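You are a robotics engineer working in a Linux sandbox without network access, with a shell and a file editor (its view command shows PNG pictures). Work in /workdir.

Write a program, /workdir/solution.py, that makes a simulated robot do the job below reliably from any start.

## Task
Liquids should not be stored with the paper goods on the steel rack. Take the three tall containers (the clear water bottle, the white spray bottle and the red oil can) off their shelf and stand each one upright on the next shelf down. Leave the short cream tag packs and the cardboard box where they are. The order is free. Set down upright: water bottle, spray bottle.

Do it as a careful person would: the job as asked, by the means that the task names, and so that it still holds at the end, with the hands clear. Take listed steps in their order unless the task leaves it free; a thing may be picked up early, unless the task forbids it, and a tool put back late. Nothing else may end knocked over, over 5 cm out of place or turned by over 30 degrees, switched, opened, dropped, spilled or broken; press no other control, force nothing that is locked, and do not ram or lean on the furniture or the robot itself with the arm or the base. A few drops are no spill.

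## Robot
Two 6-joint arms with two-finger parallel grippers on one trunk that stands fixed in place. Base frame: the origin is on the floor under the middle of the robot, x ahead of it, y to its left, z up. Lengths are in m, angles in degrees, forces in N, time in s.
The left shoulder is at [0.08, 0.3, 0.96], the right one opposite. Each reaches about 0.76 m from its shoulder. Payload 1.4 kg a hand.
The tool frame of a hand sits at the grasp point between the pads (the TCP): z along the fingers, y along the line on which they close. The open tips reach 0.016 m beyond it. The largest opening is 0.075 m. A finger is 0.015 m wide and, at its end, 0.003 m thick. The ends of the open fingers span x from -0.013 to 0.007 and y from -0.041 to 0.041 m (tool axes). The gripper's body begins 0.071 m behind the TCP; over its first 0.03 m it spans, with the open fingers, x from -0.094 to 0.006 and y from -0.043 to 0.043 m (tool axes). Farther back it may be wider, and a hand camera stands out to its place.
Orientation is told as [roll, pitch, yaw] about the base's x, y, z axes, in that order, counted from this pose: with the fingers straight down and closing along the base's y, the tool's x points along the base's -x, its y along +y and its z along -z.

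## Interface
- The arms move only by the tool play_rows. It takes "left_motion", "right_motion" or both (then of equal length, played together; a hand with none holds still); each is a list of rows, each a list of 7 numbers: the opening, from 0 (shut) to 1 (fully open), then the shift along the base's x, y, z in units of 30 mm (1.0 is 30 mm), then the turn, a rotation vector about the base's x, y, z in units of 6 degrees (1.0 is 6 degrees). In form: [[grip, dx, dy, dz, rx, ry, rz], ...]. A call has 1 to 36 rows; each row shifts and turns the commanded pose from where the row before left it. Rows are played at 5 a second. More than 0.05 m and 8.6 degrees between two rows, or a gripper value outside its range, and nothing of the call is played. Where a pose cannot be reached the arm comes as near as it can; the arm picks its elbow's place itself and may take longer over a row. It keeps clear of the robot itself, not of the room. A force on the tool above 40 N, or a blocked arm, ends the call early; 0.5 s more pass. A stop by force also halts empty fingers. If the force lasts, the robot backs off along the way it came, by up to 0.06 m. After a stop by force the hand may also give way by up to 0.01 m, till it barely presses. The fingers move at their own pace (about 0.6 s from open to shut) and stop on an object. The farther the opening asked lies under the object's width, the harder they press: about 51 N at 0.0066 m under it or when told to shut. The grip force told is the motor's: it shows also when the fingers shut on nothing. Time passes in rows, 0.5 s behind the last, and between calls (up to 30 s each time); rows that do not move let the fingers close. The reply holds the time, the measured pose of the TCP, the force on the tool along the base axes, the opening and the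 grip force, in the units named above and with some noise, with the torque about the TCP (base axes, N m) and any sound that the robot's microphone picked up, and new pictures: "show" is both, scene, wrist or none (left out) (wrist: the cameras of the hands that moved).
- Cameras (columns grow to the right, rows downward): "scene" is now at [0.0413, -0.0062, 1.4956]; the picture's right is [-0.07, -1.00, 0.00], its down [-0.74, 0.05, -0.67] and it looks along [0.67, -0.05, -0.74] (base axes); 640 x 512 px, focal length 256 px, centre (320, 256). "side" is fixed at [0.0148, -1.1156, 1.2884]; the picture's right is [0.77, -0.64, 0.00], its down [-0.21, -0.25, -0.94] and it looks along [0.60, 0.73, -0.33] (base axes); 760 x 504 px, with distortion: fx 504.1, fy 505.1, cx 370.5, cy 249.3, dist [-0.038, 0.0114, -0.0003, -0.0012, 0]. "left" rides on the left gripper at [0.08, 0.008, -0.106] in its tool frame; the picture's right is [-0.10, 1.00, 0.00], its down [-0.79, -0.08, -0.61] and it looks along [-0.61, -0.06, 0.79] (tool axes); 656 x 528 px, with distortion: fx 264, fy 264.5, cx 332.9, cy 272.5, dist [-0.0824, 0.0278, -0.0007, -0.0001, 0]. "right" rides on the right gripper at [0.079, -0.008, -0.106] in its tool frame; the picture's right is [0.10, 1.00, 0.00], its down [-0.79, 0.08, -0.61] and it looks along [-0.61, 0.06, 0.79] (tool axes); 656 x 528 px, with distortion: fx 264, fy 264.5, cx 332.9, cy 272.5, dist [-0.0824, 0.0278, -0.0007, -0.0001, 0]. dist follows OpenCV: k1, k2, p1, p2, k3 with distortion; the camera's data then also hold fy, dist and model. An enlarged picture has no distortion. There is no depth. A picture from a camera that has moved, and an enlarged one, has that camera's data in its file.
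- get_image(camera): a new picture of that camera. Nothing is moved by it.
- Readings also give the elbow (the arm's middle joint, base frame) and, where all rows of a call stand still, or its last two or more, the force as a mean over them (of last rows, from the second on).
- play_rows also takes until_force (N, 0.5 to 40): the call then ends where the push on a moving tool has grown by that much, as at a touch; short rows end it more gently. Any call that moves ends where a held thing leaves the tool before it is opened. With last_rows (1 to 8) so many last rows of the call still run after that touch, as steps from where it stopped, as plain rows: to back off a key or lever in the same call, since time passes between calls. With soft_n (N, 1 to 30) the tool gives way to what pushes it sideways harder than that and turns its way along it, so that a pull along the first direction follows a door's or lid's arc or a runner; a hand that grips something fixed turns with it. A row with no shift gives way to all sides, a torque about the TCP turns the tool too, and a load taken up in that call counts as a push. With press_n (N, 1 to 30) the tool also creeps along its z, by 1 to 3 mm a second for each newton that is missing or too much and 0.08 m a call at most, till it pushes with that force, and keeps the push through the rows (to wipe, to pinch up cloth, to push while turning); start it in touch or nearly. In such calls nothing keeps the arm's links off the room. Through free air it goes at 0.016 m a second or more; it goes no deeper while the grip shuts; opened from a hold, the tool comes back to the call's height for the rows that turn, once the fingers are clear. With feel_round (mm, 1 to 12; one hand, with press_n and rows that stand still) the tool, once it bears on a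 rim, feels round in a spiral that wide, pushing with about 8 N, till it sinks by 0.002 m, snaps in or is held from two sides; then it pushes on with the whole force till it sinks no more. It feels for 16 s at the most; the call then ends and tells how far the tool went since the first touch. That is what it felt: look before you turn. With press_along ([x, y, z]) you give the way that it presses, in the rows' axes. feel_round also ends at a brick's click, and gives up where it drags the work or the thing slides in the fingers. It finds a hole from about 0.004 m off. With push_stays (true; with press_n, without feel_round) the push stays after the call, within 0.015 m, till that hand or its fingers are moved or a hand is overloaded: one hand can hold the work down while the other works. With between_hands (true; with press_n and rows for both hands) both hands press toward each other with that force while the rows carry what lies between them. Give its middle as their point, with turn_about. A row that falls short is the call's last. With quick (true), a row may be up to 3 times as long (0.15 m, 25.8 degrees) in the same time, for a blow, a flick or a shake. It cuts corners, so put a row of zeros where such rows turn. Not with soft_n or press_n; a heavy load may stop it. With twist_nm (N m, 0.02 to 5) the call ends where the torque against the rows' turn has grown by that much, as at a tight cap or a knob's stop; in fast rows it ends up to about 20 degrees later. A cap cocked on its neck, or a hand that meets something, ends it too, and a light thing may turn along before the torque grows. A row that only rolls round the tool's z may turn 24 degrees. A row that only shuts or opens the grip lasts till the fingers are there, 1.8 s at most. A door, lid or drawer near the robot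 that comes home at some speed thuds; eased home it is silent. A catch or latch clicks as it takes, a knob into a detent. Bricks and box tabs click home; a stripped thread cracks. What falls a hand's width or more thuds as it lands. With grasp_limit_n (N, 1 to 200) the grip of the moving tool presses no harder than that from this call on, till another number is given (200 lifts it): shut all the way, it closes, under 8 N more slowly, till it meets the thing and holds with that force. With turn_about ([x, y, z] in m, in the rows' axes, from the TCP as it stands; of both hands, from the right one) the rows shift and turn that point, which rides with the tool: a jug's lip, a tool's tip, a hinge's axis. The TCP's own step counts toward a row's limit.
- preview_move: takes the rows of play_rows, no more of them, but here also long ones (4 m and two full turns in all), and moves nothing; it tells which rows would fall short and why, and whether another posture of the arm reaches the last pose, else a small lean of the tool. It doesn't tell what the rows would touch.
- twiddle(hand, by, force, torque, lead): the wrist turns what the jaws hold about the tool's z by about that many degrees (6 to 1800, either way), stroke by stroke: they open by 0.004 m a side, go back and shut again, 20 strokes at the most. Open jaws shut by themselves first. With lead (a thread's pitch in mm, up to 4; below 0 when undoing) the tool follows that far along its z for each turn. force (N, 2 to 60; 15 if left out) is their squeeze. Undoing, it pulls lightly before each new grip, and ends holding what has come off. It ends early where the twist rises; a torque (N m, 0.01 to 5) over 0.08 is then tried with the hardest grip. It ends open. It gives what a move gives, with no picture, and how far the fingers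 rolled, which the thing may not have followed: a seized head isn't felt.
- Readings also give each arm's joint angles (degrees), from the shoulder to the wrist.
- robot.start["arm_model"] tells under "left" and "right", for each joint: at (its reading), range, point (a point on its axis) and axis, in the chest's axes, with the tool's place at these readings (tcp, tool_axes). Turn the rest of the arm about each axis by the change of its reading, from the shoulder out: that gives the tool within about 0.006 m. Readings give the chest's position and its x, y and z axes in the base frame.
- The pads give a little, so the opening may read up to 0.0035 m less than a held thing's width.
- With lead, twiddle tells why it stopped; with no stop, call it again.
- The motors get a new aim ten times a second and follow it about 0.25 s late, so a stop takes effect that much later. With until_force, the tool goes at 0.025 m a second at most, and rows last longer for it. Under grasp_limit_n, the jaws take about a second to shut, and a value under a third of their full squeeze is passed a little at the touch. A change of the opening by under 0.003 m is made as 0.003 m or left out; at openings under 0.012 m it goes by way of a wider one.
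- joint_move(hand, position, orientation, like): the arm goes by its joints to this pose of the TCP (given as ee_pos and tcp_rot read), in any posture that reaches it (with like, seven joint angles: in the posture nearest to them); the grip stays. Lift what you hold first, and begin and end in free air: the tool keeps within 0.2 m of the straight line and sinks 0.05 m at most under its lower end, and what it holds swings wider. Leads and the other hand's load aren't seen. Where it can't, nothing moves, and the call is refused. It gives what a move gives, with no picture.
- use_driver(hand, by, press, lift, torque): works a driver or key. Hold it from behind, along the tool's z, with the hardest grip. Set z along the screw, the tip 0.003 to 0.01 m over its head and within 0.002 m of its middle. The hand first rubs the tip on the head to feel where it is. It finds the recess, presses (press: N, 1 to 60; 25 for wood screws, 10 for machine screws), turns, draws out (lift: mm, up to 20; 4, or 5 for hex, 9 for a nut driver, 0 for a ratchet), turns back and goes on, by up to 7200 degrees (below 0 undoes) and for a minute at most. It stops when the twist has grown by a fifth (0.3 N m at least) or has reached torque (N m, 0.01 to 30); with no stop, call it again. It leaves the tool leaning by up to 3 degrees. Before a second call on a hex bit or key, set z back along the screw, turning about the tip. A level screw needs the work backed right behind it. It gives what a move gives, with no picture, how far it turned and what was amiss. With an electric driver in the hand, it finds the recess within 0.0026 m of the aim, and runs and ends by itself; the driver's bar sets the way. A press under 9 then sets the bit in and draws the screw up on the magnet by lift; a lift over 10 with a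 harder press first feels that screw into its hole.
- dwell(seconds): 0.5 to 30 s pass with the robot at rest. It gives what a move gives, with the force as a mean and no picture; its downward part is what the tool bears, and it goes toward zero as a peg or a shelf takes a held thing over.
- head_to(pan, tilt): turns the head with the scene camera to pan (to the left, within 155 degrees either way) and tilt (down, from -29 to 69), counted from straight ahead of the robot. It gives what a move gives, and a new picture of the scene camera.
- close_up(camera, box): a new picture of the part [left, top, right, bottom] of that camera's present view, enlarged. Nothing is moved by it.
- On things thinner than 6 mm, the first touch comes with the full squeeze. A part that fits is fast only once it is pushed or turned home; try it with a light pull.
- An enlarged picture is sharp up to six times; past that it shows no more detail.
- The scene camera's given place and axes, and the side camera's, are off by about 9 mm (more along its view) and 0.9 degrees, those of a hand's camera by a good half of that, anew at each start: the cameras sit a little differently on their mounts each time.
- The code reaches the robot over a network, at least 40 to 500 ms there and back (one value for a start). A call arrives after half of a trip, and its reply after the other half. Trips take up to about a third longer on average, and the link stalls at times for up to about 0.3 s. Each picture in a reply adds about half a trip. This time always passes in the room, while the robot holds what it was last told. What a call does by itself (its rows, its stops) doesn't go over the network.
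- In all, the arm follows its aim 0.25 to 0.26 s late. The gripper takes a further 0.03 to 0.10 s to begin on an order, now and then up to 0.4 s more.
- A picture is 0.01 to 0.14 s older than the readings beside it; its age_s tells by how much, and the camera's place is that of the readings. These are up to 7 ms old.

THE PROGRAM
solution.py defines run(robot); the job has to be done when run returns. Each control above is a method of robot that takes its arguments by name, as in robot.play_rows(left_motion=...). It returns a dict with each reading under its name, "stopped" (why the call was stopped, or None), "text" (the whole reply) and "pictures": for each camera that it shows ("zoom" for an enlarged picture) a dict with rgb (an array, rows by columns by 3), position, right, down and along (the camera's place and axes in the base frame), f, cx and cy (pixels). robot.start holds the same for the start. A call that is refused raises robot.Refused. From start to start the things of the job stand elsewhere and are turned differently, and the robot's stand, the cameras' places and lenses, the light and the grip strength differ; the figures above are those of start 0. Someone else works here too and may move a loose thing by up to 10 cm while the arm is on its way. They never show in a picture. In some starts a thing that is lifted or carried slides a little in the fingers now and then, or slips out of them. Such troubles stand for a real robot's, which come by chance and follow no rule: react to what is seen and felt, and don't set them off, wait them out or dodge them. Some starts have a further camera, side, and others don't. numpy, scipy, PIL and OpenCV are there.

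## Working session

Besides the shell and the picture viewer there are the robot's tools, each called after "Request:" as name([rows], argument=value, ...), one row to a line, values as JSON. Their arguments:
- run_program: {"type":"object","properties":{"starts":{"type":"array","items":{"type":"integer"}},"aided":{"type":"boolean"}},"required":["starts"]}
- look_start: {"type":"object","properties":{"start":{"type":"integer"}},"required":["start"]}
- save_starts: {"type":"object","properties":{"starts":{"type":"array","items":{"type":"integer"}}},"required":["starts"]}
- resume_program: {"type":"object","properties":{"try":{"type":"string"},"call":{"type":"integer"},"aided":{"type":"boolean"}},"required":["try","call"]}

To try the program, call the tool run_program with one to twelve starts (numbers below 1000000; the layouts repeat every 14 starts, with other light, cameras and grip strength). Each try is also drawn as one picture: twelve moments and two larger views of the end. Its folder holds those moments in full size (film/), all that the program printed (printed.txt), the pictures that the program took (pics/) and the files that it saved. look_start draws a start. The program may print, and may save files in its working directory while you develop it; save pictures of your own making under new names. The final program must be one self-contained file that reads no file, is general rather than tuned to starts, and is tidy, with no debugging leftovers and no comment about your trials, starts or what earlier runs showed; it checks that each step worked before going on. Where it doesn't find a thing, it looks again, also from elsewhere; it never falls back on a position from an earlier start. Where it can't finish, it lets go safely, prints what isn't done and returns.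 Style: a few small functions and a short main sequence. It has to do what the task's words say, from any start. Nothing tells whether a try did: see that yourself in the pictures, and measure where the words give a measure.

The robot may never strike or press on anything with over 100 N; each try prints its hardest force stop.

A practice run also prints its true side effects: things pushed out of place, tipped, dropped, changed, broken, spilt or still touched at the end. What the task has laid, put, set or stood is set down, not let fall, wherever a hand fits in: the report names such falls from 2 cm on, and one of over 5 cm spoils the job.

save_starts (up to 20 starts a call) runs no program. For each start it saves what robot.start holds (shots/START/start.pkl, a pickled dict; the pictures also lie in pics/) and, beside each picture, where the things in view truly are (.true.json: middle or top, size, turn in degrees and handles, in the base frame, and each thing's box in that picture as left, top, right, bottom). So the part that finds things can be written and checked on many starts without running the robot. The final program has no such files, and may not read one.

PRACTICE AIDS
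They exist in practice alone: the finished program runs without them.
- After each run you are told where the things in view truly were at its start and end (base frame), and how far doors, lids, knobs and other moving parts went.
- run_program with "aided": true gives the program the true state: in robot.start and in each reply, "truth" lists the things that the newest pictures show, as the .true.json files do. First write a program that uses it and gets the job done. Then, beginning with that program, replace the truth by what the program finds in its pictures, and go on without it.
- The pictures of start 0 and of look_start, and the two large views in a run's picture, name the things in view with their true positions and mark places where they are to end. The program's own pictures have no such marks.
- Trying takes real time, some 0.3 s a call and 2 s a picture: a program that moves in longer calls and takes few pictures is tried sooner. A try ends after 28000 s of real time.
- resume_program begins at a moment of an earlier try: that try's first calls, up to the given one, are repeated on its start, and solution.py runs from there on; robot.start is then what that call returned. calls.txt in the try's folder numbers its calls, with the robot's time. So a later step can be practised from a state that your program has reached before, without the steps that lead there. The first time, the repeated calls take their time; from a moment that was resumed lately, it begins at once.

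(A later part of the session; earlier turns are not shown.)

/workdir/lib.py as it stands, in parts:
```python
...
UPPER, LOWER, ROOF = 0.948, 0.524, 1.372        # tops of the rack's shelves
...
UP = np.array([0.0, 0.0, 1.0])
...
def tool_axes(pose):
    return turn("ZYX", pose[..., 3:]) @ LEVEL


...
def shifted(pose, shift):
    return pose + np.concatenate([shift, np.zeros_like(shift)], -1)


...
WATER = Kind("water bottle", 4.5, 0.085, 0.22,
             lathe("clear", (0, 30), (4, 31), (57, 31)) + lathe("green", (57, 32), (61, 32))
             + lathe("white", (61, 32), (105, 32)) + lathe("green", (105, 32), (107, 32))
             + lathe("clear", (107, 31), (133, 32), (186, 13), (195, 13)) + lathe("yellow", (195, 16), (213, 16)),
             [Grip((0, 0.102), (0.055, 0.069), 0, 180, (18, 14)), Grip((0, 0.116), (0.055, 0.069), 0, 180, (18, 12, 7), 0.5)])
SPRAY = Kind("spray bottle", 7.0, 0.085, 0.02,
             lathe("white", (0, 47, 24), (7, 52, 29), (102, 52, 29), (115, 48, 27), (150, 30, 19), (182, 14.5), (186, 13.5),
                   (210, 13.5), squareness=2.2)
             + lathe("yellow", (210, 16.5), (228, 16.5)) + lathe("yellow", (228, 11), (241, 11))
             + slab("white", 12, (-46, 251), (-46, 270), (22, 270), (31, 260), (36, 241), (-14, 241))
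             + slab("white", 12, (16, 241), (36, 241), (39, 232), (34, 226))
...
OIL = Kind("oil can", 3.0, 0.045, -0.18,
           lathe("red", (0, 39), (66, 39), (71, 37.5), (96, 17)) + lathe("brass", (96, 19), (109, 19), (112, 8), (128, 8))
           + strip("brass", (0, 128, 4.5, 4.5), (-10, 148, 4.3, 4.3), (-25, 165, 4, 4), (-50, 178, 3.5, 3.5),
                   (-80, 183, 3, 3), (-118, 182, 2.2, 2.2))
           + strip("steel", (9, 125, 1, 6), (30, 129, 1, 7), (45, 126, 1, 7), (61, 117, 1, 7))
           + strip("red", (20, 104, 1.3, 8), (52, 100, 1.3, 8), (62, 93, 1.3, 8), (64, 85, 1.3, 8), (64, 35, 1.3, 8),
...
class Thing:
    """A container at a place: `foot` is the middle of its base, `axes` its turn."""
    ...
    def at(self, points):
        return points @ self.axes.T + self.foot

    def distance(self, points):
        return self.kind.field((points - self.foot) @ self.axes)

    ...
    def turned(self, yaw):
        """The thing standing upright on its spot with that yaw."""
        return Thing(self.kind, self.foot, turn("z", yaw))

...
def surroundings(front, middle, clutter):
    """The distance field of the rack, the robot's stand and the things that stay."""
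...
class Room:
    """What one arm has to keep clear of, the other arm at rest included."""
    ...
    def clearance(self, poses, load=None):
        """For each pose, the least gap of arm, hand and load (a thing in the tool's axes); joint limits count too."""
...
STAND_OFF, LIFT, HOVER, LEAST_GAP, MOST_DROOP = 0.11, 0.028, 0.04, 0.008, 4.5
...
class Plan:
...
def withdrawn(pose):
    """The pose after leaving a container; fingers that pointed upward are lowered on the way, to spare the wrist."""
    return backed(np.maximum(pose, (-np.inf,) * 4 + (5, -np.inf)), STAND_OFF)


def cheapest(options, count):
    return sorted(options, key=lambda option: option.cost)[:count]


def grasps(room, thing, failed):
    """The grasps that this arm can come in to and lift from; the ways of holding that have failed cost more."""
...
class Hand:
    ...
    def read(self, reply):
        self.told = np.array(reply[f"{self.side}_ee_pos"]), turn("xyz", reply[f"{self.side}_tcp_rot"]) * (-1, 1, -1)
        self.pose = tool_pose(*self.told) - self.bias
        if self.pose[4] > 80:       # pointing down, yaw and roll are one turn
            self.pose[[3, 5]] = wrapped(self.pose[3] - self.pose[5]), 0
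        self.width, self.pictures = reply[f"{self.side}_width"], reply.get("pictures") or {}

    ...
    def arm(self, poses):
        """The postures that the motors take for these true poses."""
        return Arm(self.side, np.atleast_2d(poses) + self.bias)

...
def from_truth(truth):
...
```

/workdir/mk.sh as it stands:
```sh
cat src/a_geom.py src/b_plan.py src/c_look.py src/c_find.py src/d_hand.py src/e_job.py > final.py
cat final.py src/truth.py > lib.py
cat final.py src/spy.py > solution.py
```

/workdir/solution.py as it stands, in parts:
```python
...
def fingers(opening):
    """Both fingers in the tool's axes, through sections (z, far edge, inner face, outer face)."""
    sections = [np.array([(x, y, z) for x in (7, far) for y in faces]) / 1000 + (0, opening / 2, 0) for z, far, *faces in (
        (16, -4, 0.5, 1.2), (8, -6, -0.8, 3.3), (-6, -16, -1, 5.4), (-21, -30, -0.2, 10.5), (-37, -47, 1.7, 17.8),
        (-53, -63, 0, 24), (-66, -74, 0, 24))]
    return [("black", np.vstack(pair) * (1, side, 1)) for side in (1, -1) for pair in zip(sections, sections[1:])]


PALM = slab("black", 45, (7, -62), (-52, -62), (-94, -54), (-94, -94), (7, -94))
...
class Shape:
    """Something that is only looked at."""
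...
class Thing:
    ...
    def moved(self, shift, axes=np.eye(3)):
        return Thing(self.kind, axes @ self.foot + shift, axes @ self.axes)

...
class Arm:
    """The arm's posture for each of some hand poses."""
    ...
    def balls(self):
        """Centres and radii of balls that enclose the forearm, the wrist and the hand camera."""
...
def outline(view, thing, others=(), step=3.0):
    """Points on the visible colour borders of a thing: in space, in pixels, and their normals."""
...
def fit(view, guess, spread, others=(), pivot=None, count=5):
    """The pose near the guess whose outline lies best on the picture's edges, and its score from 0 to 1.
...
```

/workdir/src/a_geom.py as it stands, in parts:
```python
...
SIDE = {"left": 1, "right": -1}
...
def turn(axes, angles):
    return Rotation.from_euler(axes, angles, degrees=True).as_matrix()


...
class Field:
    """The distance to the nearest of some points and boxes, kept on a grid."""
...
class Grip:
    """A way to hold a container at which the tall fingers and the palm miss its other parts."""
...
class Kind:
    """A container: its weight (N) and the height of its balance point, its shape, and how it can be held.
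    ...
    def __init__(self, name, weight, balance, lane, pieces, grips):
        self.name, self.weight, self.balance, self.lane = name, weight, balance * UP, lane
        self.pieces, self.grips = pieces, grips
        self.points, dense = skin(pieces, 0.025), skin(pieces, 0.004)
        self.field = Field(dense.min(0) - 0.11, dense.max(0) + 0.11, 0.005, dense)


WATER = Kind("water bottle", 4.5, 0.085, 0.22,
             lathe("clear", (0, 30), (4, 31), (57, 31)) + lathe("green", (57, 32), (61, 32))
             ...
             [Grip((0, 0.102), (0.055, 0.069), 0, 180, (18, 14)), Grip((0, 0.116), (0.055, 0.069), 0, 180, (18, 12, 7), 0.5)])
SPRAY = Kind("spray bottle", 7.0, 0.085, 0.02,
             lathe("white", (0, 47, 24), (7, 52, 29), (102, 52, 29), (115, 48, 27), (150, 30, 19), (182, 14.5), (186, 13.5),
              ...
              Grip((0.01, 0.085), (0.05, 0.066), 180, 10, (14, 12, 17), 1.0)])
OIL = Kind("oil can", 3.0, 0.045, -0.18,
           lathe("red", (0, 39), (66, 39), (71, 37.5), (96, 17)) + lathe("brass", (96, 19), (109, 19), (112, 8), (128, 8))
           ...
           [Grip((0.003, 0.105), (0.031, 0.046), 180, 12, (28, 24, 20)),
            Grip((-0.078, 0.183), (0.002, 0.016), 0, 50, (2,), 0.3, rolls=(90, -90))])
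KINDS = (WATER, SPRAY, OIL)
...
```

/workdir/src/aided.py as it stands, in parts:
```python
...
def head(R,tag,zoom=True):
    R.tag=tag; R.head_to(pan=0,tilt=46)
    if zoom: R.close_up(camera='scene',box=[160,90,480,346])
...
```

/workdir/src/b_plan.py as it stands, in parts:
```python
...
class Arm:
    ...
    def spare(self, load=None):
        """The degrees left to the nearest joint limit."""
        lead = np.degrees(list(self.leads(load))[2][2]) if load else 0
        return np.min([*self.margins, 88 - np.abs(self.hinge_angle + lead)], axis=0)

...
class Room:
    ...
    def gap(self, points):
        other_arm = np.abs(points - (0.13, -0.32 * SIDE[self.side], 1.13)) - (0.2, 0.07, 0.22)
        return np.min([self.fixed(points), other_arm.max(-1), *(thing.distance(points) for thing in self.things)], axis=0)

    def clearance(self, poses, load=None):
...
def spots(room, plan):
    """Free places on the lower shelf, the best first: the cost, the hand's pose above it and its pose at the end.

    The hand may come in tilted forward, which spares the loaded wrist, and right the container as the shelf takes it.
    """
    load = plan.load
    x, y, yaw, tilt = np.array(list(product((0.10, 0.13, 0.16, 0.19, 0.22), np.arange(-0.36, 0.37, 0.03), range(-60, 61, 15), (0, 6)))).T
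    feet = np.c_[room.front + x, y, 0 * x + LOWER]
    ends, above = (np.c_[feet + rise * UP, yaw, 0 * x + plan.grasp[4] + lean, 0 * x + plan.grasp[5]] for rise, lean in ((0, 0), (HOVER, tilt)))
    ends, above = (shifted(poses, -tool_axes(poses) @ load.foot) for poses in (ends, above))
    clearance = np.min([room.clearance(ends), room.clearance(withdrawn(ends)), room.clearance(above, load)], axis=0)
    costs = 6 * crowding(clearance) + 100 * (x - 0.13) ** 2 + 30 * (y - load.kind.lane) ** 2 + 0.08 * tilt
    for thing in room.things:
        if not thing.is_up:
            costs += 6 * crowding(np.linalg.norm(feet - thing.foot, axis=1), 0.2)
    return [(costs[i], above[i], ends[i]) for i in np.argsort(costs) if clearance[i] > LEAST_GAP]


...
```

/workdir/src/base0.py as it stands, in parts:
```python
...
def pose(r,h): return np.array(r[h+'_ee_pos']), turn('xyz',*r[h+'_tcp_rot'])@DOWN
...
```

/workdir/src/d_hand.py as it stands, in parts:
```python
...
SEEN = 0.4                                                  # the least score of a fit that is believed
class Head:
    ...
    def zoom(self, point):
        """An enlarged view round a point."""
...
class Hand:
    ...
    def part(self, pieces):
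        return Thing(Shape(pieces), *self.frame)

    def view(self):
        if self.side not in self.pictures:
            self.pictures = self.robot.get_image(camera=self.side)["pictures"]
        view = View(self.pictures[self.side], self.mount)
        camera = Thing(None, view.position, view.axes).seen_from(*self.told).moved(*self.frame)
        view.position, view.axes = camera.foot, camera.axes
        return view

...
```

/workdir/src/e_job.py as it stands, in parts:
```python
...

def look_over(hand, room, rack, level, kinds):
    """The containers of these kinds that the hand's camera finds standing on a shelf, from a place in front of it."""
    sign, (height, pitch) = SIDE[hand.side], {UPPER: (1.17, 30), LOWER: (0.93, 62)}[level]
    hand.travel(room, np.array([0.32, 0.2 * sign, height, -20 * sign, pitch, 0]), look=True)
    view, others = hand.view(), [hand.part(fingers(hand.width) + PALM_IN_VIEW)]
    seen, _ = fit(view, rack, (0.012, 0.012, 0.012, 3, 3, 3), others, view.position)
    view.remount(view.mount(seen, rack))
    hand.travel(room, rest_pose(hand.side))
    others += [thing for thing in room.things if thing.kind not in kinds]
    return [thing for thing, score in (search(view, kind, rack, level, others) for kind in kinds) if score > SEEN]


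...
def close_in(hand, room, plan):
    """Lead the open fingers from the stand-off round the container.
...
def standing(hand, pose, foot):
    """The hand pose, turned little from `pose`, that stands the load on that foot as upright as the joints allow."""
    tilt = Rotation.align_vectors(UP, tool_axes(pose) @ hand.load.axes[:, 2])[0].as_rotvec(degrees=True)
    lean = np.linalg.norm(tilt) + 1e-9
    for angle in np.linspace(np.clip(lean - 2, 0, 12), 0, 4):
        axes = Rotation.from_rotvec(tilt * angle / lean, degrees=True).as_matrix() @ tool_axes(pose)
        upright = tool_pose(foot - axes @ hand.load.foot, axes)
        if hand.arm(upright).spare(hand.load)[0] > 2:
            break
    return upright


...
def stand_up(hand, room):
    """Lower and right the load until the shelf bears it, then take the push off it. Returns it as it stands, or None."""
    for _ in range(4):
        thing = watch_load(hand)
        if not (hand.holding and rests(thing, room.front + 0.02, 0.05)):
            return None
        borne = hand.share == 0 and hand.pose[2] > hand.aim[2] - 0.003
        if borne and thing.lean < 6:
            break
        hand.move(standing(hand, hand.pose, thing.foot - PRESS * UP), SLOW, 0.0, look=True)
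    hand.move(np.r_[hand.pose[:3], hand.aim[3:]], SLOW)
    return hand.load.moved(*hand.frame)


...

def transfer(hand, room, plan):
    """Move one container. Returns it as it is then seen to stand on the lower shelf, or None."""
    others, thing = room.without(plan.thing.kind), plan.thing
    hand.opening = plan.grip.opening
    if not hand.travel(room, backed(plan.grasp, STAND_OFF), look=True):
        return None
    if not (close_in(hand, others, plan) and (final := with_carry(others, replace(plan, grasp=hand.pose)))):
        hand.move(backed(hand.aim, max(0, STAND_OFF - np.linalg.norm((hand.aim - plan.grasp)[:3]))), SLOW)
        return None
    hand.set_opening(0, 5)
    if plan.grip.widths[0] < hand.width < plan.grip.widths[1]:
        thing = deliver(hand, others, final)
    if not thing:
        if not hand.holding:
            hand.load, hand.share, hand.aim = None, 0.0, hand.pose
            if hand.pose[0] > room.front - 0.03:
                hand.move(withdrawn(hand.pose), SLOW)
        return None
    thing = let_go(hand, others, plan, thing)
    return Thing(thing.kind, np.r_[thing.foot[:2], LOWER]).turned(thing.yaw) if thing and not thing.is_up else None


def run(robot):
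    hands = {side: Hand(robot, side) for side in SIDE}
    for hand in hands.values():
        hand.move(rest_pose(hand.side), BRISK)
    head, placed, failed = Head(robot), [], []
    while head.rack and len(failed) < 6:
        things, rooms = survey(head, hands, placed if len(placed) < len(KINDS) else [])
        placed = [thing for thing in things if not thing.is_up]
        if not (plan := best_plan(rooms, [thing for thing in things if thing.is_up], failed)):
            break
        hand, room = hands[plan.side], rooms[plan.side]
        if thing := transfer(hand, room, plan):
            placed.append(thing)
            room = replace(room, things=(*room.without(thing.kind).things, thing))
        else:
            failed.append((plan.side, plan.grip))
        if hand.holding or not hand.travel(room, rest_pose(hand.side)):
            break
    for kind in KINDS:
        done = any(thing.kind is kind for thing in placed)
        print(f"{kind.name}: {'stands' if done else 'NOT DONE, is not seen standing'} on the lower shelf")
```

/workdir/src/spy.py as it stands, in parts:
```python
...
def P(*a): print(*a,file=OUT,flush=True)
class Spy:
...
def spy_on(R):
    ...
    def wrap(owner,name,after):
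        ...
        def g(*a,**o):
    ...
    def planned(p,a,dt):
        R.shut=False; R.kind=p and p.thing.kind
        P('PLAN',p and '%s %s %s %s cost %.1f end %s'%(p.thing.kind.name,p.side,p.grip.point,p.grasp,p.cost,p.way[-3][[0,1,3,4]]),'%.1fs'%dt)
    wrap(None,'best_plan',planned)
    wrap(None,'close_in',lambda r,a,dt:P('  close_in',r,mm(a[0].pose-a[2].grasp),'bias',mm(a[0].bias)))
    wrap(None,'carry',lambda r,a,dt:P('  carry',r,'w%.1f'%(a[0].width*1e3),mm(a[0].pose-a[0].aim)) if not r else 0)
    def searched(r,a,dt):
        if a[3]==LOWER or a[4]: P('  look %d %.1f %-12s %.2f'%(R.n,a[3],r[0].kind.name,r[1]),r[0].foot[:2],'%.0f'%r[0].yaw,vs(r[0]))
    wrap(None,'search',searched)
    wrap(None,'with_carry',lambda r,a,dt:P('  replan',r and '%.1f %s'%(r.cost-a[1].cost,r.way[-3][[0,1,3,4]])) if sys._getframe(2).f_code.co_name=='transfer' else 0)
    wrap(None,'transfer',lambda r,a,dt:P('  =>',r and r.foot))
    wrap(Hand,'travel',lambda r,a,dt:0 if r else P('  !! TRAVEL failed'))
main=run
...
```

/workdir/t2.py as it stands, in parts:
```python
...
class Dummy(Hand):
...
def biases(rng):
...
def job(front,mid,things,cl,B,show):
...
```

```bash
cd /workdir && cat > m1.py <<'E'
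from t2 import *
F=surroundings(.49,-.15,np.zeros((0,3)))
for kind,gi,pitch,yaw0 in ((SPRAY,0,-10,180),(SPRAY,0,-6,180),(SPRAY,3,14,0),(OIL,1,2,0),(OIL,0,24,180),(WATER,0,18,0)):
  grip=kind.grips[gi]
  for bp in (0,5):
    room=Room(Dummy('left',np.array([.003*bp,0,-.006*bp,0,bp,0])),.49,F,())
    thing=Thing(kind,np.array([.62,.1,UPPER])).turned(yaw0)
    grasp=np.r_[thing.at(grip.place),0,pitch,grip.rolls[-1]]
    load=Plan(0,'left',thing,grip,grasp).load
    print(kind.name,gi,pitch,'bias',bp)
    ys=np.arange(-.24,.43,.06)
    print('   y ',' '.join('%8.2f'%y for y in ys))
    for x in (.10,.13,.16,.19,.22):
        row=[]
        for y in ys:
            yaw=np.arange(-75,76,15.)
            feet=np.tile([.49+x,y,LOWER],(len(yaw),1))
            ends,above=(np.c_[feet+rise*UP,yaw,0*yaw+pitch+lean,0*yaw+grasp[5]] for rise,lean in ((0,0),(HOVER,6*(kind is SPRAY and gi==0))))
            ends,above=(shifted(p,-tool_axes(p)@load.foot) for p in (ends,above))
            c=np.min([room.clearance(ends),room.clearance(withdrawn(ends)),room.clearance(above,load)],axis=0)
            row.append('%3.0f@%-4.0f'%(c.max()*1e3,yaw[c.argmax()]) if c.max()>0 else '   .    ')
        print('%5.2f'%x,' '.join(row))
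E
OMP_NUM_THREADS=1 python3 m1.py
```

```text
spray bottle 0 -10 bias 0
   y     -0.24    -0.18    -0.12    -0.06     0.00     0.06     0.12     0.18     0.24     0.30     0.36     0.42
 0.10    .       2@-45   33@-60   29@0     14@-75     .        .        .        .        .        .        .    
 0.13    .        .      26@-30   33@-60   25@-60   15@-75     .        .        .        .        .        .    
 0.16    .        .        .      32@-45   33@0     33@15    30@30      .        .        .       7@60    10@60  
 0.19    .        .        .        .      28@-15   30@0     33@15    33@30    15@30    28@45    22@45    23@45  
 0.22    .        .        .        .        .      28@-30   24@0     33@15    28@30    23@30    23@30    20@45  
spray bottle 0 -10 bias 5
   y     -0.24    -0.18    -0.12    -0.06     0.00     0.06     0.12     0.18     0.24     0.30     0.36     0.42
 0.10    .        .      35@-30   35@-15   35@15    33@-75   12@30     1@45      .        .        .        .    
 0.13    .        .        .      33@-15   35@0     33@15    33@30    26@45    21@45    10@60    26@60     7@60  
 0.16    .        .        .      11@-30   33@-45   33@-45   33@-45   33@30    30@45    33@45    33@45    23@60  
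 0.19    .        .        .        .      13@-30   33@-30   33@-30   33@-30   33@30    33@30    33@30    23@45  
 0.22    .        .        .        .        .       5@-15   33@-15   30@0     27@0     24@15    24@15    14@30  
spray bottle 0 -6 bias 0
   y     -0.24    -0.18    -0.12    -0.06     0.00     0.06     0.12     0.18     0.24     0.30     0.36     0.42
 0.10    .      17@-45   30@-15   29@0     30@15    15@30      .        .        .        .        .        .    
 0.13    .        .      19@-45   19@0     19@0     19@-60   16@30     3@45      .        .        .        .    
 0.16    .        .        .      19@-45   19@-60   19@-60   19@15    19@30    19@45    14@45    10@60    10@60  
 0.19    .        .        .      14@-30   19@-45   19@-45   19@15    19@30    19@30    19@30    10@45    10@45  
 0.22    .        .        .        .      14@-30   19@-15   19@0     19@15    17@15    14@30    10@30    10@30  
spray bottle 0 -6 bias 5
   y     -0.24    -0.18    -0.12    -0.06     0.00     0.06     0.12     0.18     0.24     0.30     0.36     0.42
 0.10    .        .      23@-30   30@-15   30@0     30@15    21@30    19@45    19@45    17@60    19@60      .    
 0.13    .        .       8@-30   19@-60   19@0     19@0     19@-45   19@30    19@30    19@45    19@45     7@60  
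 0.16    .        .        .      19@-30   19@-45   19@-60   19@-45   19@15    19@-30   19@30    19@30    19@45  
 0.19    .        .        .        .      19@-30   19@-45   19@-30   19@-30   19@15    19@30    19@30    10@45  
 0.22    .        .        .        .        .      17@-15   19@-15   19@0     19@0     19@0     17@15    10@30  
spray bottle 3 14 bias 0
   y     -0.24    -0.18    -0.12    -0.06     0.00     0.06     0.12     0.18     0.24     0.30     0.36     0.42
 0.10    .        .      16@-30   26@0     31@0     31@15    31@15    21@30    21@30    10@45    10@45      .    
 0.13    .        .        .      10@-15   12@0     12@0     10@15    10@15     9@30     9@30     9@45     7@60  
 0.16    .        .        .       9@-30    9@-60    9@-60    9@-60    9@15     9@-30    9@30     9@30    12@-45 
 0.19    .        .        .        .       9@-30    9@-45    9@-45    9@-30    9@15     9@15     9@30     9@45  
 0.22    .        .        .        .        .       9@-30    9@-30    9@-30    9@-15    9@0      9@15     9@30  
spray bottle 3 14 bias 5
   y     -0.24    -0.18    -0.12    -0.06     0.00     0.06     0.12     0.18     0.24     0.30     0.36     0.42
 0.10    .        .        .      26@-15   31@0     31@0     31@15    31@15    21@30    21@30    14@30      .    
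 0.13    .        .        .       9@-30   12@0     12@0     12@0     10@15    10@15     9@30     9@30     7@60  
 0.16    .        .        .        .       9@-30    9@-45    9@-45    9@-30    9@-30    9@15     9@15     9@45  
 0.19    .        .        .        .        .       9@-15    9@-30    9@-30    9@-15    9@0      9@15     9@45  
 0.22    .        .        .        .        .        .        .       9@-15    9@-15    9@0      9@15      .    
oil can 1 2 bias 0
   y     -0.24    -0.18    -0.12    -0.06     0.00     0.06     0.12     0.18     0.24     0.30     0.36     0.42
 0.10  11@-60   21@-60   18@-75   38@-75   17@-60     .        .        .        .        .        .        .    
 0.13  22@-30   20@-60   36@-60   34@-60   40@-60     .        .        .        .        .        .      10@-30 
 0.16    .      26@-15   15@-60   42@-60   38@-60    2@15     1@30      .        .        .       7@-45   23@-30 
 0.19    .      19@-30   22@-45   21@0     29@15    15@15    26@30    11@30      .      18@45      .        .    
 0.22    .        .      26@-15   37@0     42@15    30@15    41@30    35@30     1@30    37@45    25@45     2@45  
oil can 1 2 bias 5
   y     -0.24    -0.18    -0.12    -0.06     0.00     0.06     0.12     0.18     0.24     0.30     0.36     0.42
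 0.10  27@-45   32@-60   42@-60   42@-60   40@-60     .      11@-45     .        .        .        .        .    
 0.13    .      28@-45   29@-60   42@-60   40@-60    6@-45   14@-45     .        .        .        .      10@-30 
 0.16    .      28@-30   33@-45   21@-45   31@-60   32@-45     .        .       5@30      .       7@-45   23@-30 
 0.19    .        .      41@-15   41@-45   42@-45   38@15    14@15    11@30    29@30      .      15@45    14@45  
 0.22    .        .        .      27@0     33@0     42@15    31@15    22@30    42@30    12@30    22@45    20@45  
oil can 0 24 bias 0
   y     -0.24    -0.18    -0.12    -0.06     0.00     0.06     0.12     0.18     0.24     0.30     0.36     0.42
 0.10    .        .      41@-30   42@-15   42@-15   42@-15   42@0     42@15    42@15    40@30    16@45      .    
 0.13    .        .       2@-30   40@-30   40@-30   40@-30   40@-30   40@-30   40@15    40@15    27@45     7@60  
 0.16    .        .        .      20@-30   40@-15   40@-15   40@-15   40@0     40@0     40@0     26@30    13@45  
 0.19    .        .        .        .      24@-30   33@0     25@0     25@0     24@0     24@0     16@15      .    
 0.22    .        .        .        .        .      14@-15   17@0      7@-15    7@-15    7@15     7@15      .    
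oil can 0 24 bias 5
   y     -0.24    -0.18    -0.12    -0.06     0.00     0.06     0.12     0.18     0.24     0.30     0.36     0.42
 0.10    .        .        .      41@-30   42@-15   42@-15   42@-15   42@-15   42@-15   42@15    16@45      .    
 0.13    .        .        .      10@-30   40@-30   40@-30   40@-30   40@-30   40@-15   40@0     27@45     7@60  
 0.16    .        .        .        .      15@-30   40@-15   40@-15   40@0     40@0     40@0     26@30    13@45  
 0.19    .        .        .        .        .       8@-15   25@0     25@0     24@0     24@0     16@15      .    
 0.22    .        .        .        .        .        .        .       7@-15    7@-15    7@15     7@15      .    
water bottle 0 18 bias 0
   y     -0.24    -0.18    -0.12    -0.06     0.00     0.06     0.12     0.18     0.24     0.30     0.36     0.42
 0.10    .        .      39@-30   42@-15   42@0     42@0     42@15    42@15    41@30    41@30    30@60      .    
 0.13    .        .       1@-30   37@-45   37@0     37@0     37@-45   37@15    37@30    37@30    31@45     7@60  
 0.16    .        .        .      19@-30   37@-30   37@-30   37@-30   37@-30   37@15    37@30    35@30    23@45  
 0.19    .        .        .        .      22@-30   37@-15   37@-15   37@0     37@0     32@0     26@30    14@45  
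 0.22    .        .        .        .        .      14@-15   28@-15   24@-15   24@-15   24@15    22@15    10@45  
water bottle 0 18 bias 5
   y     -0.24    -0.18    -0.12    -0.06     0.00     0.06     0.12     0.18     0.24     0.30     0.36     0.42
 0.10    .        .        .      41@-15   42@-15   42@-15   42@0     42@15    42@15    41@30    30@60      .    
 0.13    .        .        .      12@-30   37@-45   37@0     37@0     37@0     37@15    37@15    31@45     7@60  
 0.16    .        .        .        .      17@-30   37@-30   37@-30   37@-30   37@-15   37@0     35@30    23@45  
 0.19    .        .        .        .        .      10@-15   37@-15   37@0     37@0     36@0     26@30    14@45  
 0.22    .        .        .        .        .        .        .      15@-15   24@-15   24@15    22@15      .    
```

```bash
cd /workdir && cat src/truth.py; python3 - <<'E'
import json,numpy as np
from lib import *
for st in range(14):
    T=json.load(open(f'shots/{st}/pics/000_scene.true.json'))['things']
    front,mid,things,cl=from_truth(T)
    d=[np.linalg.norm(a.foot-b.foot) for i,a in enumerate(things) for b in things[:i]]
    g=[min(a.distance(b.at(b.kind.points)).min(),1) for i,a in enumerate(things) for b in things[:i]]
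    print(st,'%.2f %.2f'%(front,mid),' '.join('%s %.3f %+.3f %4.0f |'%(t.kind.name[0],t.foot[0],t.foot[1]-mid,t.yaw) for t in sorted(things,key=lambda t:t.kind.name)),'mind %.3f gap %.3f'%(min(d),min(g)),'tags',sorted((t['centre'][0],round(t['centre'][1]-mid,3)) for t in T if 'tag' in t['name'] and t['centre'][0]<.78))
E
```

```text
def from_truth(truth):
    things=[];clutter=[]
    T={t['name']:t for t in truth}
    mid=T['fourth rack shelf']['top'][1]
    for k,off in ((WATER,0),(SPRAY,.004),(OIL,.025)):
        t=T[k.name]
        things.append(Thing(k,np.r_[t['centre'][:2],UPPER]+off*heading(t['yaw']),turn('z',t['yaw'])))
    bx=[(t['centre'],t['size'],t['yaw']) for t in truth if 'tag' in t['name']]
    bx+=[((.677,mid-.382,1.008),(.33,.25,.12),-90),((.59,mid-.3,.563),(.284,.036,.078),-90),((.77,mid-.3,.55),(.35,.22,.06),-90)]
    for c,s,y in bx:
        g=np.stack(np.meshgrid(*[np.linspace(-a/2,a/2,int(a/.005)+2) for a in s]),-1).reshape(-1,3)
        clutter.append(g@turn('z',y).T+c)
    return .495,mid,things,np.vstack(clutter)
0 0.49 -0.15 o 0.651 +0.030    0 | s 0.656 +0.176    9 | w 0.720 +0.330  107 | mind 0.146 gap 0.082 tags [(0.626, -0.095), (0.626, 0.415), (0.626, 0.5)]
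1 0.49 -0.15 o 0.598 +0.044  -77 | s 0.712 +0.259   29 | w 0.567 +0.297  124 | mind 0.150 gap 0.075 tags [(0.697, -0.095), (0.697, 0.415), (0.697, 0.5)]
2 0.49 -0.15 o 0.632 +0.079 -178 | s 0.587 +0.204 -128 | w 0.632 +0.356 -140 | mind 0.133 gap 0.056 tags [(0.58, -0.043), (0.58, 0.467), (0.58, 0.552)]
3 0.49 -0.10 o 0.658 -0.036  -11 | s 0.699 +0.131 -104 | w 0.593 +0.258  135 | mind 0.165 gap 0.080 tags [(0.58, -0.162), (0.58, 0.348), (0.58, 0.433)]
4 0.49 -0.15 o 0.609 +0.029   -2 | s 0.635 +0.172   88 | w 0.572 +0.328  129 | mind 0.145 gap 0.054 tags [(0.617, -0.095), (0.617, 0.415), (0.617, 0.5)]
5 0.49 -0.15 o 0.559 +0.021 -179 | s 0.598 +0.131  164 | w 0.669 +0.234  123 | mind 0.117 gap 0.046 tags [(0.58, -0.137), (0.58, 0.373), (0.58, 0.458)]
6 0.49 -0.15 o 0.629 +0.090  -17 | s 0.564 +0.261  148 | w 0.694 +0.327  109 | mind 0.146 gap 0.083 tags [(0.58, -0.015), (0.58, 0.495), (0.58, 0.58)]
7 0.49 -0.15 o 0.618 +0.102    3 | s 0.638 +0.280  173 | w 0.527 +0.290 -137 | mind 0.111 gap 0.030 tags [(0.58, -0.031), (0.58, 0.479), (0.58, 0.564)]
8 0.49 -0.20 o 0.604 +0.024    7 | s 0.679 +0.160  -64 | w 0.563 +0.294 -144 | mind 0.156 gap 0.076 tags [(0.58, -0.128), (0.58, 0.382), (0.58, 0.467)]
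9 0.49 -0.20 o 0.606 +0.038 -178 | s 0.650 +0.231   33 | w 0.544 +0.354 -172 | mind 0.162 gap 0.105 tags [(0.58, -0.054), (0.58, 0.456), (0.58, 0.541)]
10 0.49 -0.10 o 0.551 +0.125  171 | s 0.626 +0.248    3 | w 0.686 +0.426   38 | mind 0.144 gap 0.066 tags [(0.58, -0.019), (0.58, 0.491), (0.58, 0.576)]
11 0.49 -0.20 o 0.649 -0.047   13 | s 0.644 +0.081  -16 | w 0.707 +0.254  -80 | mind 0.128 gap 0.059 tags [(0.58, -0.167), (0.58, 0.343), (0.58, 0.428)]
12 0.49 -0.10 o 0.580 +0.008 -158 | s 0.581 +0.142   10 | w 0.548 +0.312  163 | mind 0.134 gap 0.069 tags [(0.624, -0.095), (0.624, 0.415), (0.624, 0.5)]
13 0.49 -0.15 o 0.690 +0.017 -154 | s 0.596 +0.215   77 | w 0.694 +0.274   90 | mind 0.115 gap 0.047 tags [(0.63, -0.095), (0.63, 0.415), (0.63, 0.5)]
```

```bash
cd /workdir && cp -r src src_025 && python3 - <<'E'
import re
def sub(f,a,b,n=1):
    s=open(f).read(); assert s.count(a)>=1,(f,a); open(f,'w').write(s.replace(a,b))
sub('src/a_geom.py','WATER = Kind("water bottle", 4.5, 0.085, 0.22,','WATER = Kind("water bottle", 4.5, 0.085, 0.31,')
sub('src/a_geom.py','SPRAY = Kind("spray bottle", 7.0, 0.085, 0.02,','SPRAY = Kind("spray bottle", 7.0, 0.085, 0.06,')
sub('src/a_geom.py','OIL = Kind("oil can", 3.0, 0.045, -0.18,','OIL = Kind("oil can", 3.0, 0.045, -0.2,')
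sub('src/a_geom.py','''        self.field = Field(dense.min(0) - 0.11, dense.max(0) + 0.11, 0.005, dense)
''','''        self.field = Field(dense.min(0) - 0.11, dense.max(0) + 0.11, 0.005, dense)
        self.tipping = np.degrees(np.arctan2(dense[dense[:, 2] < 0.002, 1].max(), balance))     # the lean at which it falls
''')
sub('src/b_plan.py','''        return np.min([self.fixed(points), other_arm.max(-1), *(thing.distance(points) for thing in self.things)], axis=0)
''','''        gaps = [thing.distance(points) - (0 if thing.is_up else 0.015) for thing in self.things]      # those put down are less sure
        return np.min([self.fixed(points), other_arm.max(-1), *gaps], axis=0)
''')
sub('src/b_plan.py','30 * (y - load.kind.lane) ** 2','50 * (y - load.kind.lane) ** 2')
sub('src/e_job.py','if borne and thing.lean < 6:','if borne and thing.lean < 0.4 * thing.kind.tipping:')
sub('src/e_job.py','''        if hand.arm(upright).spare(hand.load)[0] > 2:''','''        if hand.arm(upright).spare(hand.load)[0] > 4:''')
E
sh mk.sh; cat > t10.py <<'E'
# offline planner over random layouts: t10.py FIRST LAST
from t2 import *
def layout(seed):
    rng=np.random.default_rng(1000+seed); mid=rng.choice((-.1,-.15,-.15,-.2))
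    while True:
        things=[Thing(k,np.array([rng.uniform(*x),mid+rng.uniform(*y),UPPER])).turned(rng.uniform(-180,180)) for k,x,y in
            ((WATER,(.53,.72),(.23,.43)),(SPRAY,(.56,.715),(.08,.28)),(OIL,(.55,.70),(-.05,.125)))]
        if min(np.linalg.norm(a.foot-b.foot) for i,a in enumerate(things) for b in things[:i])<.11: continue
        if min(a.distance(b.at(b.kind.points)).min() for a in things for b in things if a is not b)<.03: continue
        x,dy=(.58,rng.uniform(-.075,.08)) if rng.random()<.65 else (rng.uniform(.58,.70),0)
        T=[t for t in json.load(open('shots/0/pics/000_scene.true.json'))['things'] if 'tag' in t['name']]
        for t in T:
            t['centre']=np.array(t['centre'])+((x-.626,dy+mid+.15,0) if t['centre'][0]<.78 else (0,mid+.15,0))
        bx=[(t['centre'],t['size'],t['yaw']) for t in T]+[((.677,mid-.382,1.008),(.33,.25,.12),-90),((.59,mid-.3,.563),(.284,.036,.078),-90),((.77,mid-.3,.55),(.35,.22,.06),-90)]
        cl=np.vstack([np.stack(np.meshgrid(*[np.linspace(-a/2,a/2,int(a/.005)+2) for a in s]),-1).reshape(-1,3)@turn('z',y).T+c for c,s,y in bx])
        if min(t.distance(cl).min() for t in things)>.015: return .495,mid,things,cl,{s:biases(rng) for s in SIDE}
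if __name__=='__main__':
  for seed in (range(int(sys.argv[1]),int(sys.argv[2])) if len(sys.argv)==3 else map(int,sys.argv[1].split(','))):
    front,mid,things,cl,B=layout(seed); show=[]; t0=time.time()
    r=job(front,mid,things,cl,B,show)
    print('%3d'%seed,'p%2.0f %2.0f'%(B['left'][4],B['right'][4]),' | '.join('%-29s'%x for x in show),r,flush=True)
E
sed -i "s/show.append('%s%s%d %.1f g%.0f s%.0f t%.0f'%(\(.*\),p.way\[-3\]\[4\]-end\[4\]))/show.append('%s%s%d %.1f g%.0f s%.0f %.2f %.2f'%(\1,*things[-1].foot[:2]))/" t2.py; grep show.append t2.py
export OMP_NUM_THREADS=1; (python3 t10.py 0 20 > o1.txt &) ; python3 t2.py 1 0 1 2 3 4 5 6 7 8 9 10 11 12 13; sleep 120; cat o1.txt
```

```text
        show.append('%s%s%d %.1f g%.0f s%.0f %.2f %.2f'%(p.thing.kind.name[0].upper(),p.side[0],p.thing.kind.grips.index(p.grip),p.cost,1000*cc.min(),room.hand.arm(P).spare(held).min(),*things[-1].foot[:2]))
 0 pitch -3  3 Wl0 1.2 g28 s15 0.62 0.27 | Or1 1.5 g28 s10 0.59 -0.12 | Sr1 2.6 g28 s9 0.59 0.03  18s
 1 pitch -2  2 Wl0 0.9 g28 s15 0.62 0.30 | Or1 1.9 g28 s10 0.62 -0.12 | Sl1 8.6 g19 s7 0.66 0.06  16s
 2 pitch  3  4 Wl0 1.2 g28 s10 0.62 0.33 | Sr0 1.8 g28 s9 0.59 0.06 | Or0 1.0 g28 s13 0.62 -0.18  17s
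 3 pitch  2 -3 Wl0 0.9 g28 s12 0.62 0.27 | Sl0 2.8 g28 s10 0.59 -0.03 | Ol1 3.7 g21 s10 0.62 -0.18  17s
 4 pitch  2 -1 Wl0 0.9 g28 s10 0.62 0.30 | Sl0 1.4 g28 s10 0.62 0.03 | Or1 1.9 g28 s10 0.62 -0.12  19s
 5 pitch  1  4 Or0 1.0 g28 s29 0.59 -0.18 | Sr0 2.2 g28 s9 0.59 0.03 | Wl0 1.1 g28 s14 0.62 0.30  20s
 6 pitch  2 -0 Sl0 1.6 g28 s9 0.59 0.00 | Wl0 1.1 g28 s19 0.62 0.30 | Or1 1.7 g28 s10 0.69 -0.18  21s
 7 pitch  2  5 Wl0 1.0 g28 s10 0.62 0.30 | Ol1 1.7 g28 s10 0.66 -0.18 | Sl0 3.7 g19 s6 0.71 0.06  22s
 8 pitch 11 -1 Wl0 0.9 g28 s19 0.62 0.27 | Ol1 1.4 g28 s13 0.59 -0.18 | Sr0 2.2 g28 s9 0.59 0.06  19s
 9 pitch  3 -0 Wl0 1.0 g28 s11 0.62 0.30 | Or0 1.1 g28 s17 0.59 -0.18 | Sr1 2.6 g28 s9 0.59 0.09  20s
10 pitch  1  5 Wl0 1.0 g28 s17 0.59 0.27 | Or0 1.1 g28 s13 0.62 -0.15 | Sl1 4.5 g19 s9 0.62 0.03  15s
11 pitch  1  2 Or1 1.2 g28 s11 0.62 -0.24 | Sr1 2.4 g28 s9 0.59 0.09 | Wl1 3.9 g28 s9 0.71 0.21  18s
12 pitch -2  0 Or0 1.1 g28 s14 0.59 -0.18 | Wl0 1.1 g28 s17 0.66 0.24 | Sl1 3.7 g28 s9 0.59 -0.03  20s
13 pitch  8  2 Sl0 1.4 g28 s10 0.59 0.03 | Or0 1.5 g28 s12 0.66 -0.15 | Wl1 1.8 g28 s10 0.66 0.30  18s
  0 p-1  5 Or0 1.0 g28 s27 0.59 -0.18    | Wl0 1.0 g28 s18 0.62 0.24     | Sl1 3.4 g28 s8 0.59 -0.03     
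  1 p 5 -3 Wl0 1.1 g28 s10 0.62 0.30     | Ol1 1.5 g28 s10 0.59 -0.21    | Sl0 1.6 g26 s8 0.62 0.00      
  2 p-0  1 Or0 1.1 g28 s18 0.59 -0.18    | Wl0 1.3 g28 s10 0.62 0.30     | Sr0 3.4 g23 s6 0.59 0.03      
  3 p 1 -2 Wl0 1.1 g28 s10 0.62 0.30     | Sl0 2.8 g28 s10 0.66 -0.06    | Ol0 5.9 g28 s7 0.59 0.06      
  4 p 5 -4 Wl0 1.1 g28 s10 0.62 0.30     | Or0 1.1 g28 s10 0.59 -0.18    | Sl0 3.3 g28 s10 0.59 0.00     
  5 p 3 -6 Wl0 1.0 g28 s11 0.62 0.33     | Sl0 2.1 g28 s10 0.66 0.00     | Ol1 1.8 g28 s12 0.62 -0.18    
  6 p-5 -2 Wl0 0.9 g28 s14 0.62 0.30     | Or1 3.6 g28 s9 0.71 -0.12     | Sr0 2.8 g25 s9 0.59 0.09      
  7 p 1  6 Wl0 1.3 g28 s11 0.66 0.24     | Ol1 1.4 g28 s10 0.62 -0.15    | Sr0 2.1 g28 s10 0.59 0.06     
  8 p 5 -2 Wl0 1.1 g28 s15 0.62 0.24     | Ol1 1.5 g28 s10 0.59 -0.18    | Sr0 3.0 g22 s10 0.59 0.06     
  9 p-0 -0 Wl1 2.8 g28 s10 0.62 0.27     | Sr1 5.1 g28 s9 0.59 0.03      | Or1 3.7 g18 s4 0.66 -0.18     
 10 p-0 -4 Ol1 2.0 g28 s10 0.66 -0.15    | Sl0 4.9 g19 s8 0.66 0.09      | Wl0 1.2 g28 s16 0.59 0.30     
 11 p-8  5 Wl0 1.3 g28 s10 0.62 0.30     | Sl3 2.4 g28 s10 0.59 0.06     | Or1 1.2 g28 s12 0.62 -0.18    
 12 p 2 -4 Or0 1.2 g28 s10 0.59 -0.18    | Sl0 2.8 g28 s9 0.59 0.00      | Wl0 1.3 g28 s10 0.62 0.30     
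 13 p 3  4 Wl0 1.7 g28 s12 0.59 0.27     | Or0 1.7 g28 s15 0.62 -0.15    | Sr1 2.4 g28 s9 0.59 0.06      
 14 p-6 -1 Sr1 2.7 g28 s9 0.59 0.06      | Wl0 3.6 g28 s8 0.59 0.27      | Or1 3.3 g28 s9 0.66 -0.18     
 15 p 9  1 Wl0 0.9 g28 s11 0.62 0.27     | Sl0 1.3 g28 s11 0.62 0.03     NONE [('oil can', array([ 0.699, -0.081]), -125)]{'left': array([ 15.,  -3., -62.,  -1.,   9.,  -1.]), 'right': array([  4., -10., -13.,   2.,   1.,   3.])}
 16 p-3  1 Wl0 1.1 g26 s13 0.62 0.27     | Or1 1.7 g28 s10 0.62 -0.12    | Sl0 5.3 g19 s8 0.66 0.09      
 17 p-3  6 Wl0 0.9 g28 s10 0.62 0.30     | Or0 1.1 g28 s22 0.59 -0.18    | Sr0 2.3 g28 s9 0.62 0.03      
 18 p-0 -5 Wl0 1.1 g21 s10 0.62 0.30     | Sl0 3.0 g28 s9 0.59 -0.06     | Or0 3.2 g28 s14 0.59 -0.24    
 19 p-2 -0 Sl0 2.9 g28 s9 0.59 -0.06     | Wl0 1.6 g28 s7 0.62 0.30      | Or0 4.4 g17 s4 0.59 -0.24     
```

```bash
cd /workdir && cat > t11.py <<'E'
# grasp coverage over random layouts
from t10 import *
bad=0; costs=[]
for seed in range(int(sys.argv[1]),int(sys.argv[2])):
    front,mid,things,cl,B=layout(seed); F=surroundings(front,mid,cl); worst=0
    while things:
        rooms={s:Room(Dummy(s,B[s]),front,F,tuple(things)) for s in SIDE}
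        p=cheapest([p for t in things for r in rooms.values() for p in grasps(r,t,[])],1)
        if not p: bad+=1; print(seed,'NONE',mid,[(t.kind.name[0],t.foot[:2],round(t.yaw)) for t in things],{s:(B[s]*[1e3,1e3,1e3,1,1,1]).round()[[0,2,4]] for s in B},flush=True); break
        p=p[0]; things=[t for t in things if t is not p.thing]
        if p.cost>3: print(seed,'   cost %.1f'%p.cost,p.thing.kind.name[0],p.side,p.thing.kind.grips.index(p.grip),p.thing.foot[:2],round(p.thing.yaw),p.grasp[3:],flush=True)
print('bad',bad)
E
export OMP_NUM_THREADS=1; (python3 t11.py 0 100 > o1.txt &) ; python3 t11.py 100 200; sleep 10; cat o1.txt
```

```text
120 NONE -0.15 [('o', array([ 0.684, -0.186]), 102)] {'left': array([ 17., -39.,   5.]), 'right': array([-3., 15., -2.])}
137 NONE -0.2 [('o', array([ 0.693, -0.216]), 102)] {'left': array([ 7., -7.,  3.]), 'right': array([-15.,   8.,  -2.])}
154    cost 3.6 s left 2 [0.702 0.087] -60 [-50.482 -15.      0.   ]
181    cost 4.0 s left 2 [0.705 0.076] -59 [-48.82 -10.     0.  ]
182 NONE -0.15 [('o', array([ 0.695, -0.143]), -124)] {'left': array([-6.,  1., -2.]), 'right': array([ 27., -30.,   5.])}
185 NONE -0.15 [('o', array([ 0.678, -0.172]), -117)] {'left': array([ 2., -8., -0.]), 'right': array([15., -2.,  1.])}
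bad 4
15 NONE -0.15 [('o', array([ 0.699, -0.081]), -125)] {'left': array([ 15., -62.,   9.]), 'right': array([  4., -13.,   1.])}
21 NONE -0.1 [('o', array([ 0.688, -0.075]), -120)] {'left': array([ 10., -22.,   4.]), 'right': array([ 31., -29.,   7.])}
35 NONE -0.1 [('o', array([ 0.63 , -0.099]), 117)] {'left': array([-2., -5.,  1.]), 'right': array([-12.,  42.,  -8.])}
39 NONE -0.15 [('o', array([ 0.616, -0.159]), 108)] {'left': array([-13.,  19.,  -2.]), 'right': array([-12.,  25.,  -5.])}
52    cost 3.8 w left 1 [0.694 0.273] -15 [-8.961 12.     0.   ]
75 NONE -0.2 [('o', array([ 0.611, -0.181]), 121)] {'left': array([-8.,  2.,  0.]), 'right': array([ -4., -17.,   3.])}
80 NONE -0.15 [('o', array([ 0.601, -0.165]), 118)] {'left': array([ 8., -7.,  2.]), 'right': array([  7., -39.,   3.])}
89 NONE -0.1 [('o', array([ 0.698, -0.047]), -123)] {'left': array([-5.,  0.,  1.]), 'right': array([-5., 22., -2.])}
97 NONE -0.1 [('o', array([ 0.637, -0.115]), 130)] {'left': array([-24.,  16.,  -3.]), 'right': array([ 14., -19.,   5.])}
bad 8
```

```bash
cd /workdir && python3 - <<'E'
def sub(f,a,b,n=1):
    s=open(f).read(); assert s.count(a)>=1,(f,a); open(f,'w').write(s.replace(a,b))
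sub('src/a_geom.py','''            Grip((-0.078, 0.183), (0.002, 0.016), 0, 50, (2,), 0.3, rolls=(90, -90))])''','''            Grip((-0.078, 0.183), (0.002, 0.016), 0, 50, (2,), 0.3, rolls=(90, -90)),
            Grip((-0.062, 0.18), (0.002, 0.016), 90, 40, (2, 10), 1.5, rolls=(96, -84)),
            Grip((-0.062, 0.18), (0.002, 0.016), -90, 40, (2, 10), 1.5, rolls=(84, -96))])''')
E
sh mk.sh; export OMP_NUM_THREADS=1;  python3 t10.py 15,21,35,39,75,80 > o1.txt & python3 t10.py 89,97,120,137,182,185,154,181; wait; cat o1.txt
```

```text
 89 p 1 -2 Wl0 1.3 g28 s10 0.62 0.30     | Sl0 2.8 g28 s10 0.59 -0.09    | Ol2 9.4 g28 s8 0.62 0.09      
 97 p-3  5 Wl0 1.0 g28 s10 0.62 0.30     | Sr0 4.0 g22 s5 0.59 0.09      | Or3 3.0 g28 s10 0.66 -0.15    
120 p 5 -2 Sl0 2.0 g28 s9 0.62 0.15      | Wl0 1.2 g16 s10 0.62 0.33     | Or3 4.2 g14 s9 0.66 -0.18     
137 p 3 -2 Sl1 1.6 g28 s10 0.62 0.03     | Wl1 2.3 g21 s8 0.62 0.30      | Or3 5.1 g28 s9 0.62 -0.21     
182 p-2  5 Wl0 0.9 g28 s10 0.62 0.30     | Sr1 3.7 g28 s10 0.59 0.09     | Or2 2.8 g28 s10 0.62 -0.18    
185 p-0  1 Wl0 1.3 g28 s10 0.59 0.27     | Or2 2.6 g24 s10 0.62 -0.18    | Sl0 5.2 g28 s9 0.59 0.03      
154 p 4  2 Wl0 0.9 g28 s18 0.66 0.30     | Or1 1.4 g28 s10 0.66 -0.15    | Sl2 7.5 g24 s6 0.62 0.00      
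181 p 2 -1 Wl0 1.0 g28 s11 0.62 0.30     | Or0 1.2 g28 s17 0.59 -0.18    | Sl2 7.9 g23 s7 0.66 -0.03     
 15 p 9  1 Wl0 0.9 g28 s11 0.62 0.27     | Sl0 1.3 g28 s11 0.62 0.03     | Or2 4.0 g28 s9 0.59 -0.15     
 21 p 4  7 Sr0 1.3 g28 s11 0.59 0.06     | Wl1 3.6 g17 s10 0.62 0.30     | Ol2 8.7 g14 s4 0.59 -0.12     
 35 p 1 -8 Wl0 0.9 g28 s16 0.62 0.30     | Sl0 2.8 g28 s9 0.59 0.03      | Or3 11.9 g14 s6 0.71 -0.18    
 39 p-2 -5 Wl0 1.0 g28 s9 0.62 0.27      | Sl0 3.6 g28 s9 0.59 -0.09     | Or3 7.6 g13 s8 0.69 -0.21     
 75 p 0  3 Sr0 2.3 g28 s9 0.62 0.09      | Or3 2.5 g28 s10 0.62 -0.21    | Wl1 3.1 g21 s10 0.66 0.30     
 80 p 2  3 Wl0 1.2 g28 s9 0.62 0.30      | Sl0 2.9 g28 s8 0.59 -0.06     | Or3 6.1 g16 s9 0.62 -0.18     
```

```bash
cd /workdir && python3 - <<'E'
def sub(f,a,b,n=1):
    s=open(f).read(); assert s.count(a)>=1,(f,a); open(f,'w').write(s.replace(a,b))
sub('src/d_hand.py','''    def view(self):
        if self.side not in''','''    def whole(self):
        """The hand, and cubes round the arm, as they hide things from the head."""
        (centres,), radii = Arm(self.side, self.pose[None]).balls()
        cubes = centres[:, None] + radii[:, None, None] * np.array(list(product((-1, 1), repeat=3)))
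        return [self.part(fingers(self.width) + PALM), Thing(Shape([("black", cube) for cube in cubes]), np.zeros(3))]

    def view(self):
        if self.side not in''')
sub('src/e_job.py','''def look_over(hand''','''def has_moved(head, hand, thing, things):
    """Whether the head has enough of a container's place in view, past the arm, and no longer sees it there."""
    view, others = head.zoom(thing.centre), hand.whole() + [other for other in things if other is not thing]
    in_view = len(outline(view, thing, others)[0]) / len(outline(view, thing)[0])
    return in_view > 0.25 and fit(view, thing, (0.002, 0.002, 1e-4, 0.01, 0.01, 2), others, count=1)[1] < SEEN


def look_over(hand''')
sub('src/e_job.py','def transfer(hand, room, plan):','def transfer(head, hand, room, plan):')
sub('src/e_job.py','if thing := transfer(hand, room, plan):','if thing := transfer(head, hand, room, plan):')
sub('src/e_job.py','''    if not (close_in(hand, others, plan) and''','''    if any(has_moved(head, hand, other, room.things) for other in room.things if other.is_up):
        return None
    if not (close_in(hand, others, plan) and''')
sub('src/spy.py','''    wrap(Hand,'travel',''','''    def has_moved_(head,hand,thing,things):
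        view,others=head.zoom(thing.centre),hand.whole()+[o for o in things if o is not thing]
        iv=len(outline(view,thing,others)[0])/len(outline(view,thing)[0]); sp=(0.002,0.002,1e-4,0.01,0.01,2)
        sc=fit(view,thing,sp,others,count=1)[1]
        P('  still %d %-12s in view %.2f sc %.2f'%(R.n,thing.kind.name,iv,sc),'shifted',*['%.2f'%fit(view,thing.moved(np.array(s)),sp,others,count=1)[1] for s in ((.02,0,0),(-.02,0,0),(0,.02,0),(0,-.02,0),(.035,0,0),(-.035,0,0))])
        return False
    G['has_moved']=has_moved_
    wrap(Hand,'travel',''')
E
sh mk.sh; echo 'OIL.grips[:]=[replace(g,cost=g.cost+(5 if i<2 else 0)) for i,g in enumerate(OIL.grips)]' >> solution.py
```

```text
(no output)
```

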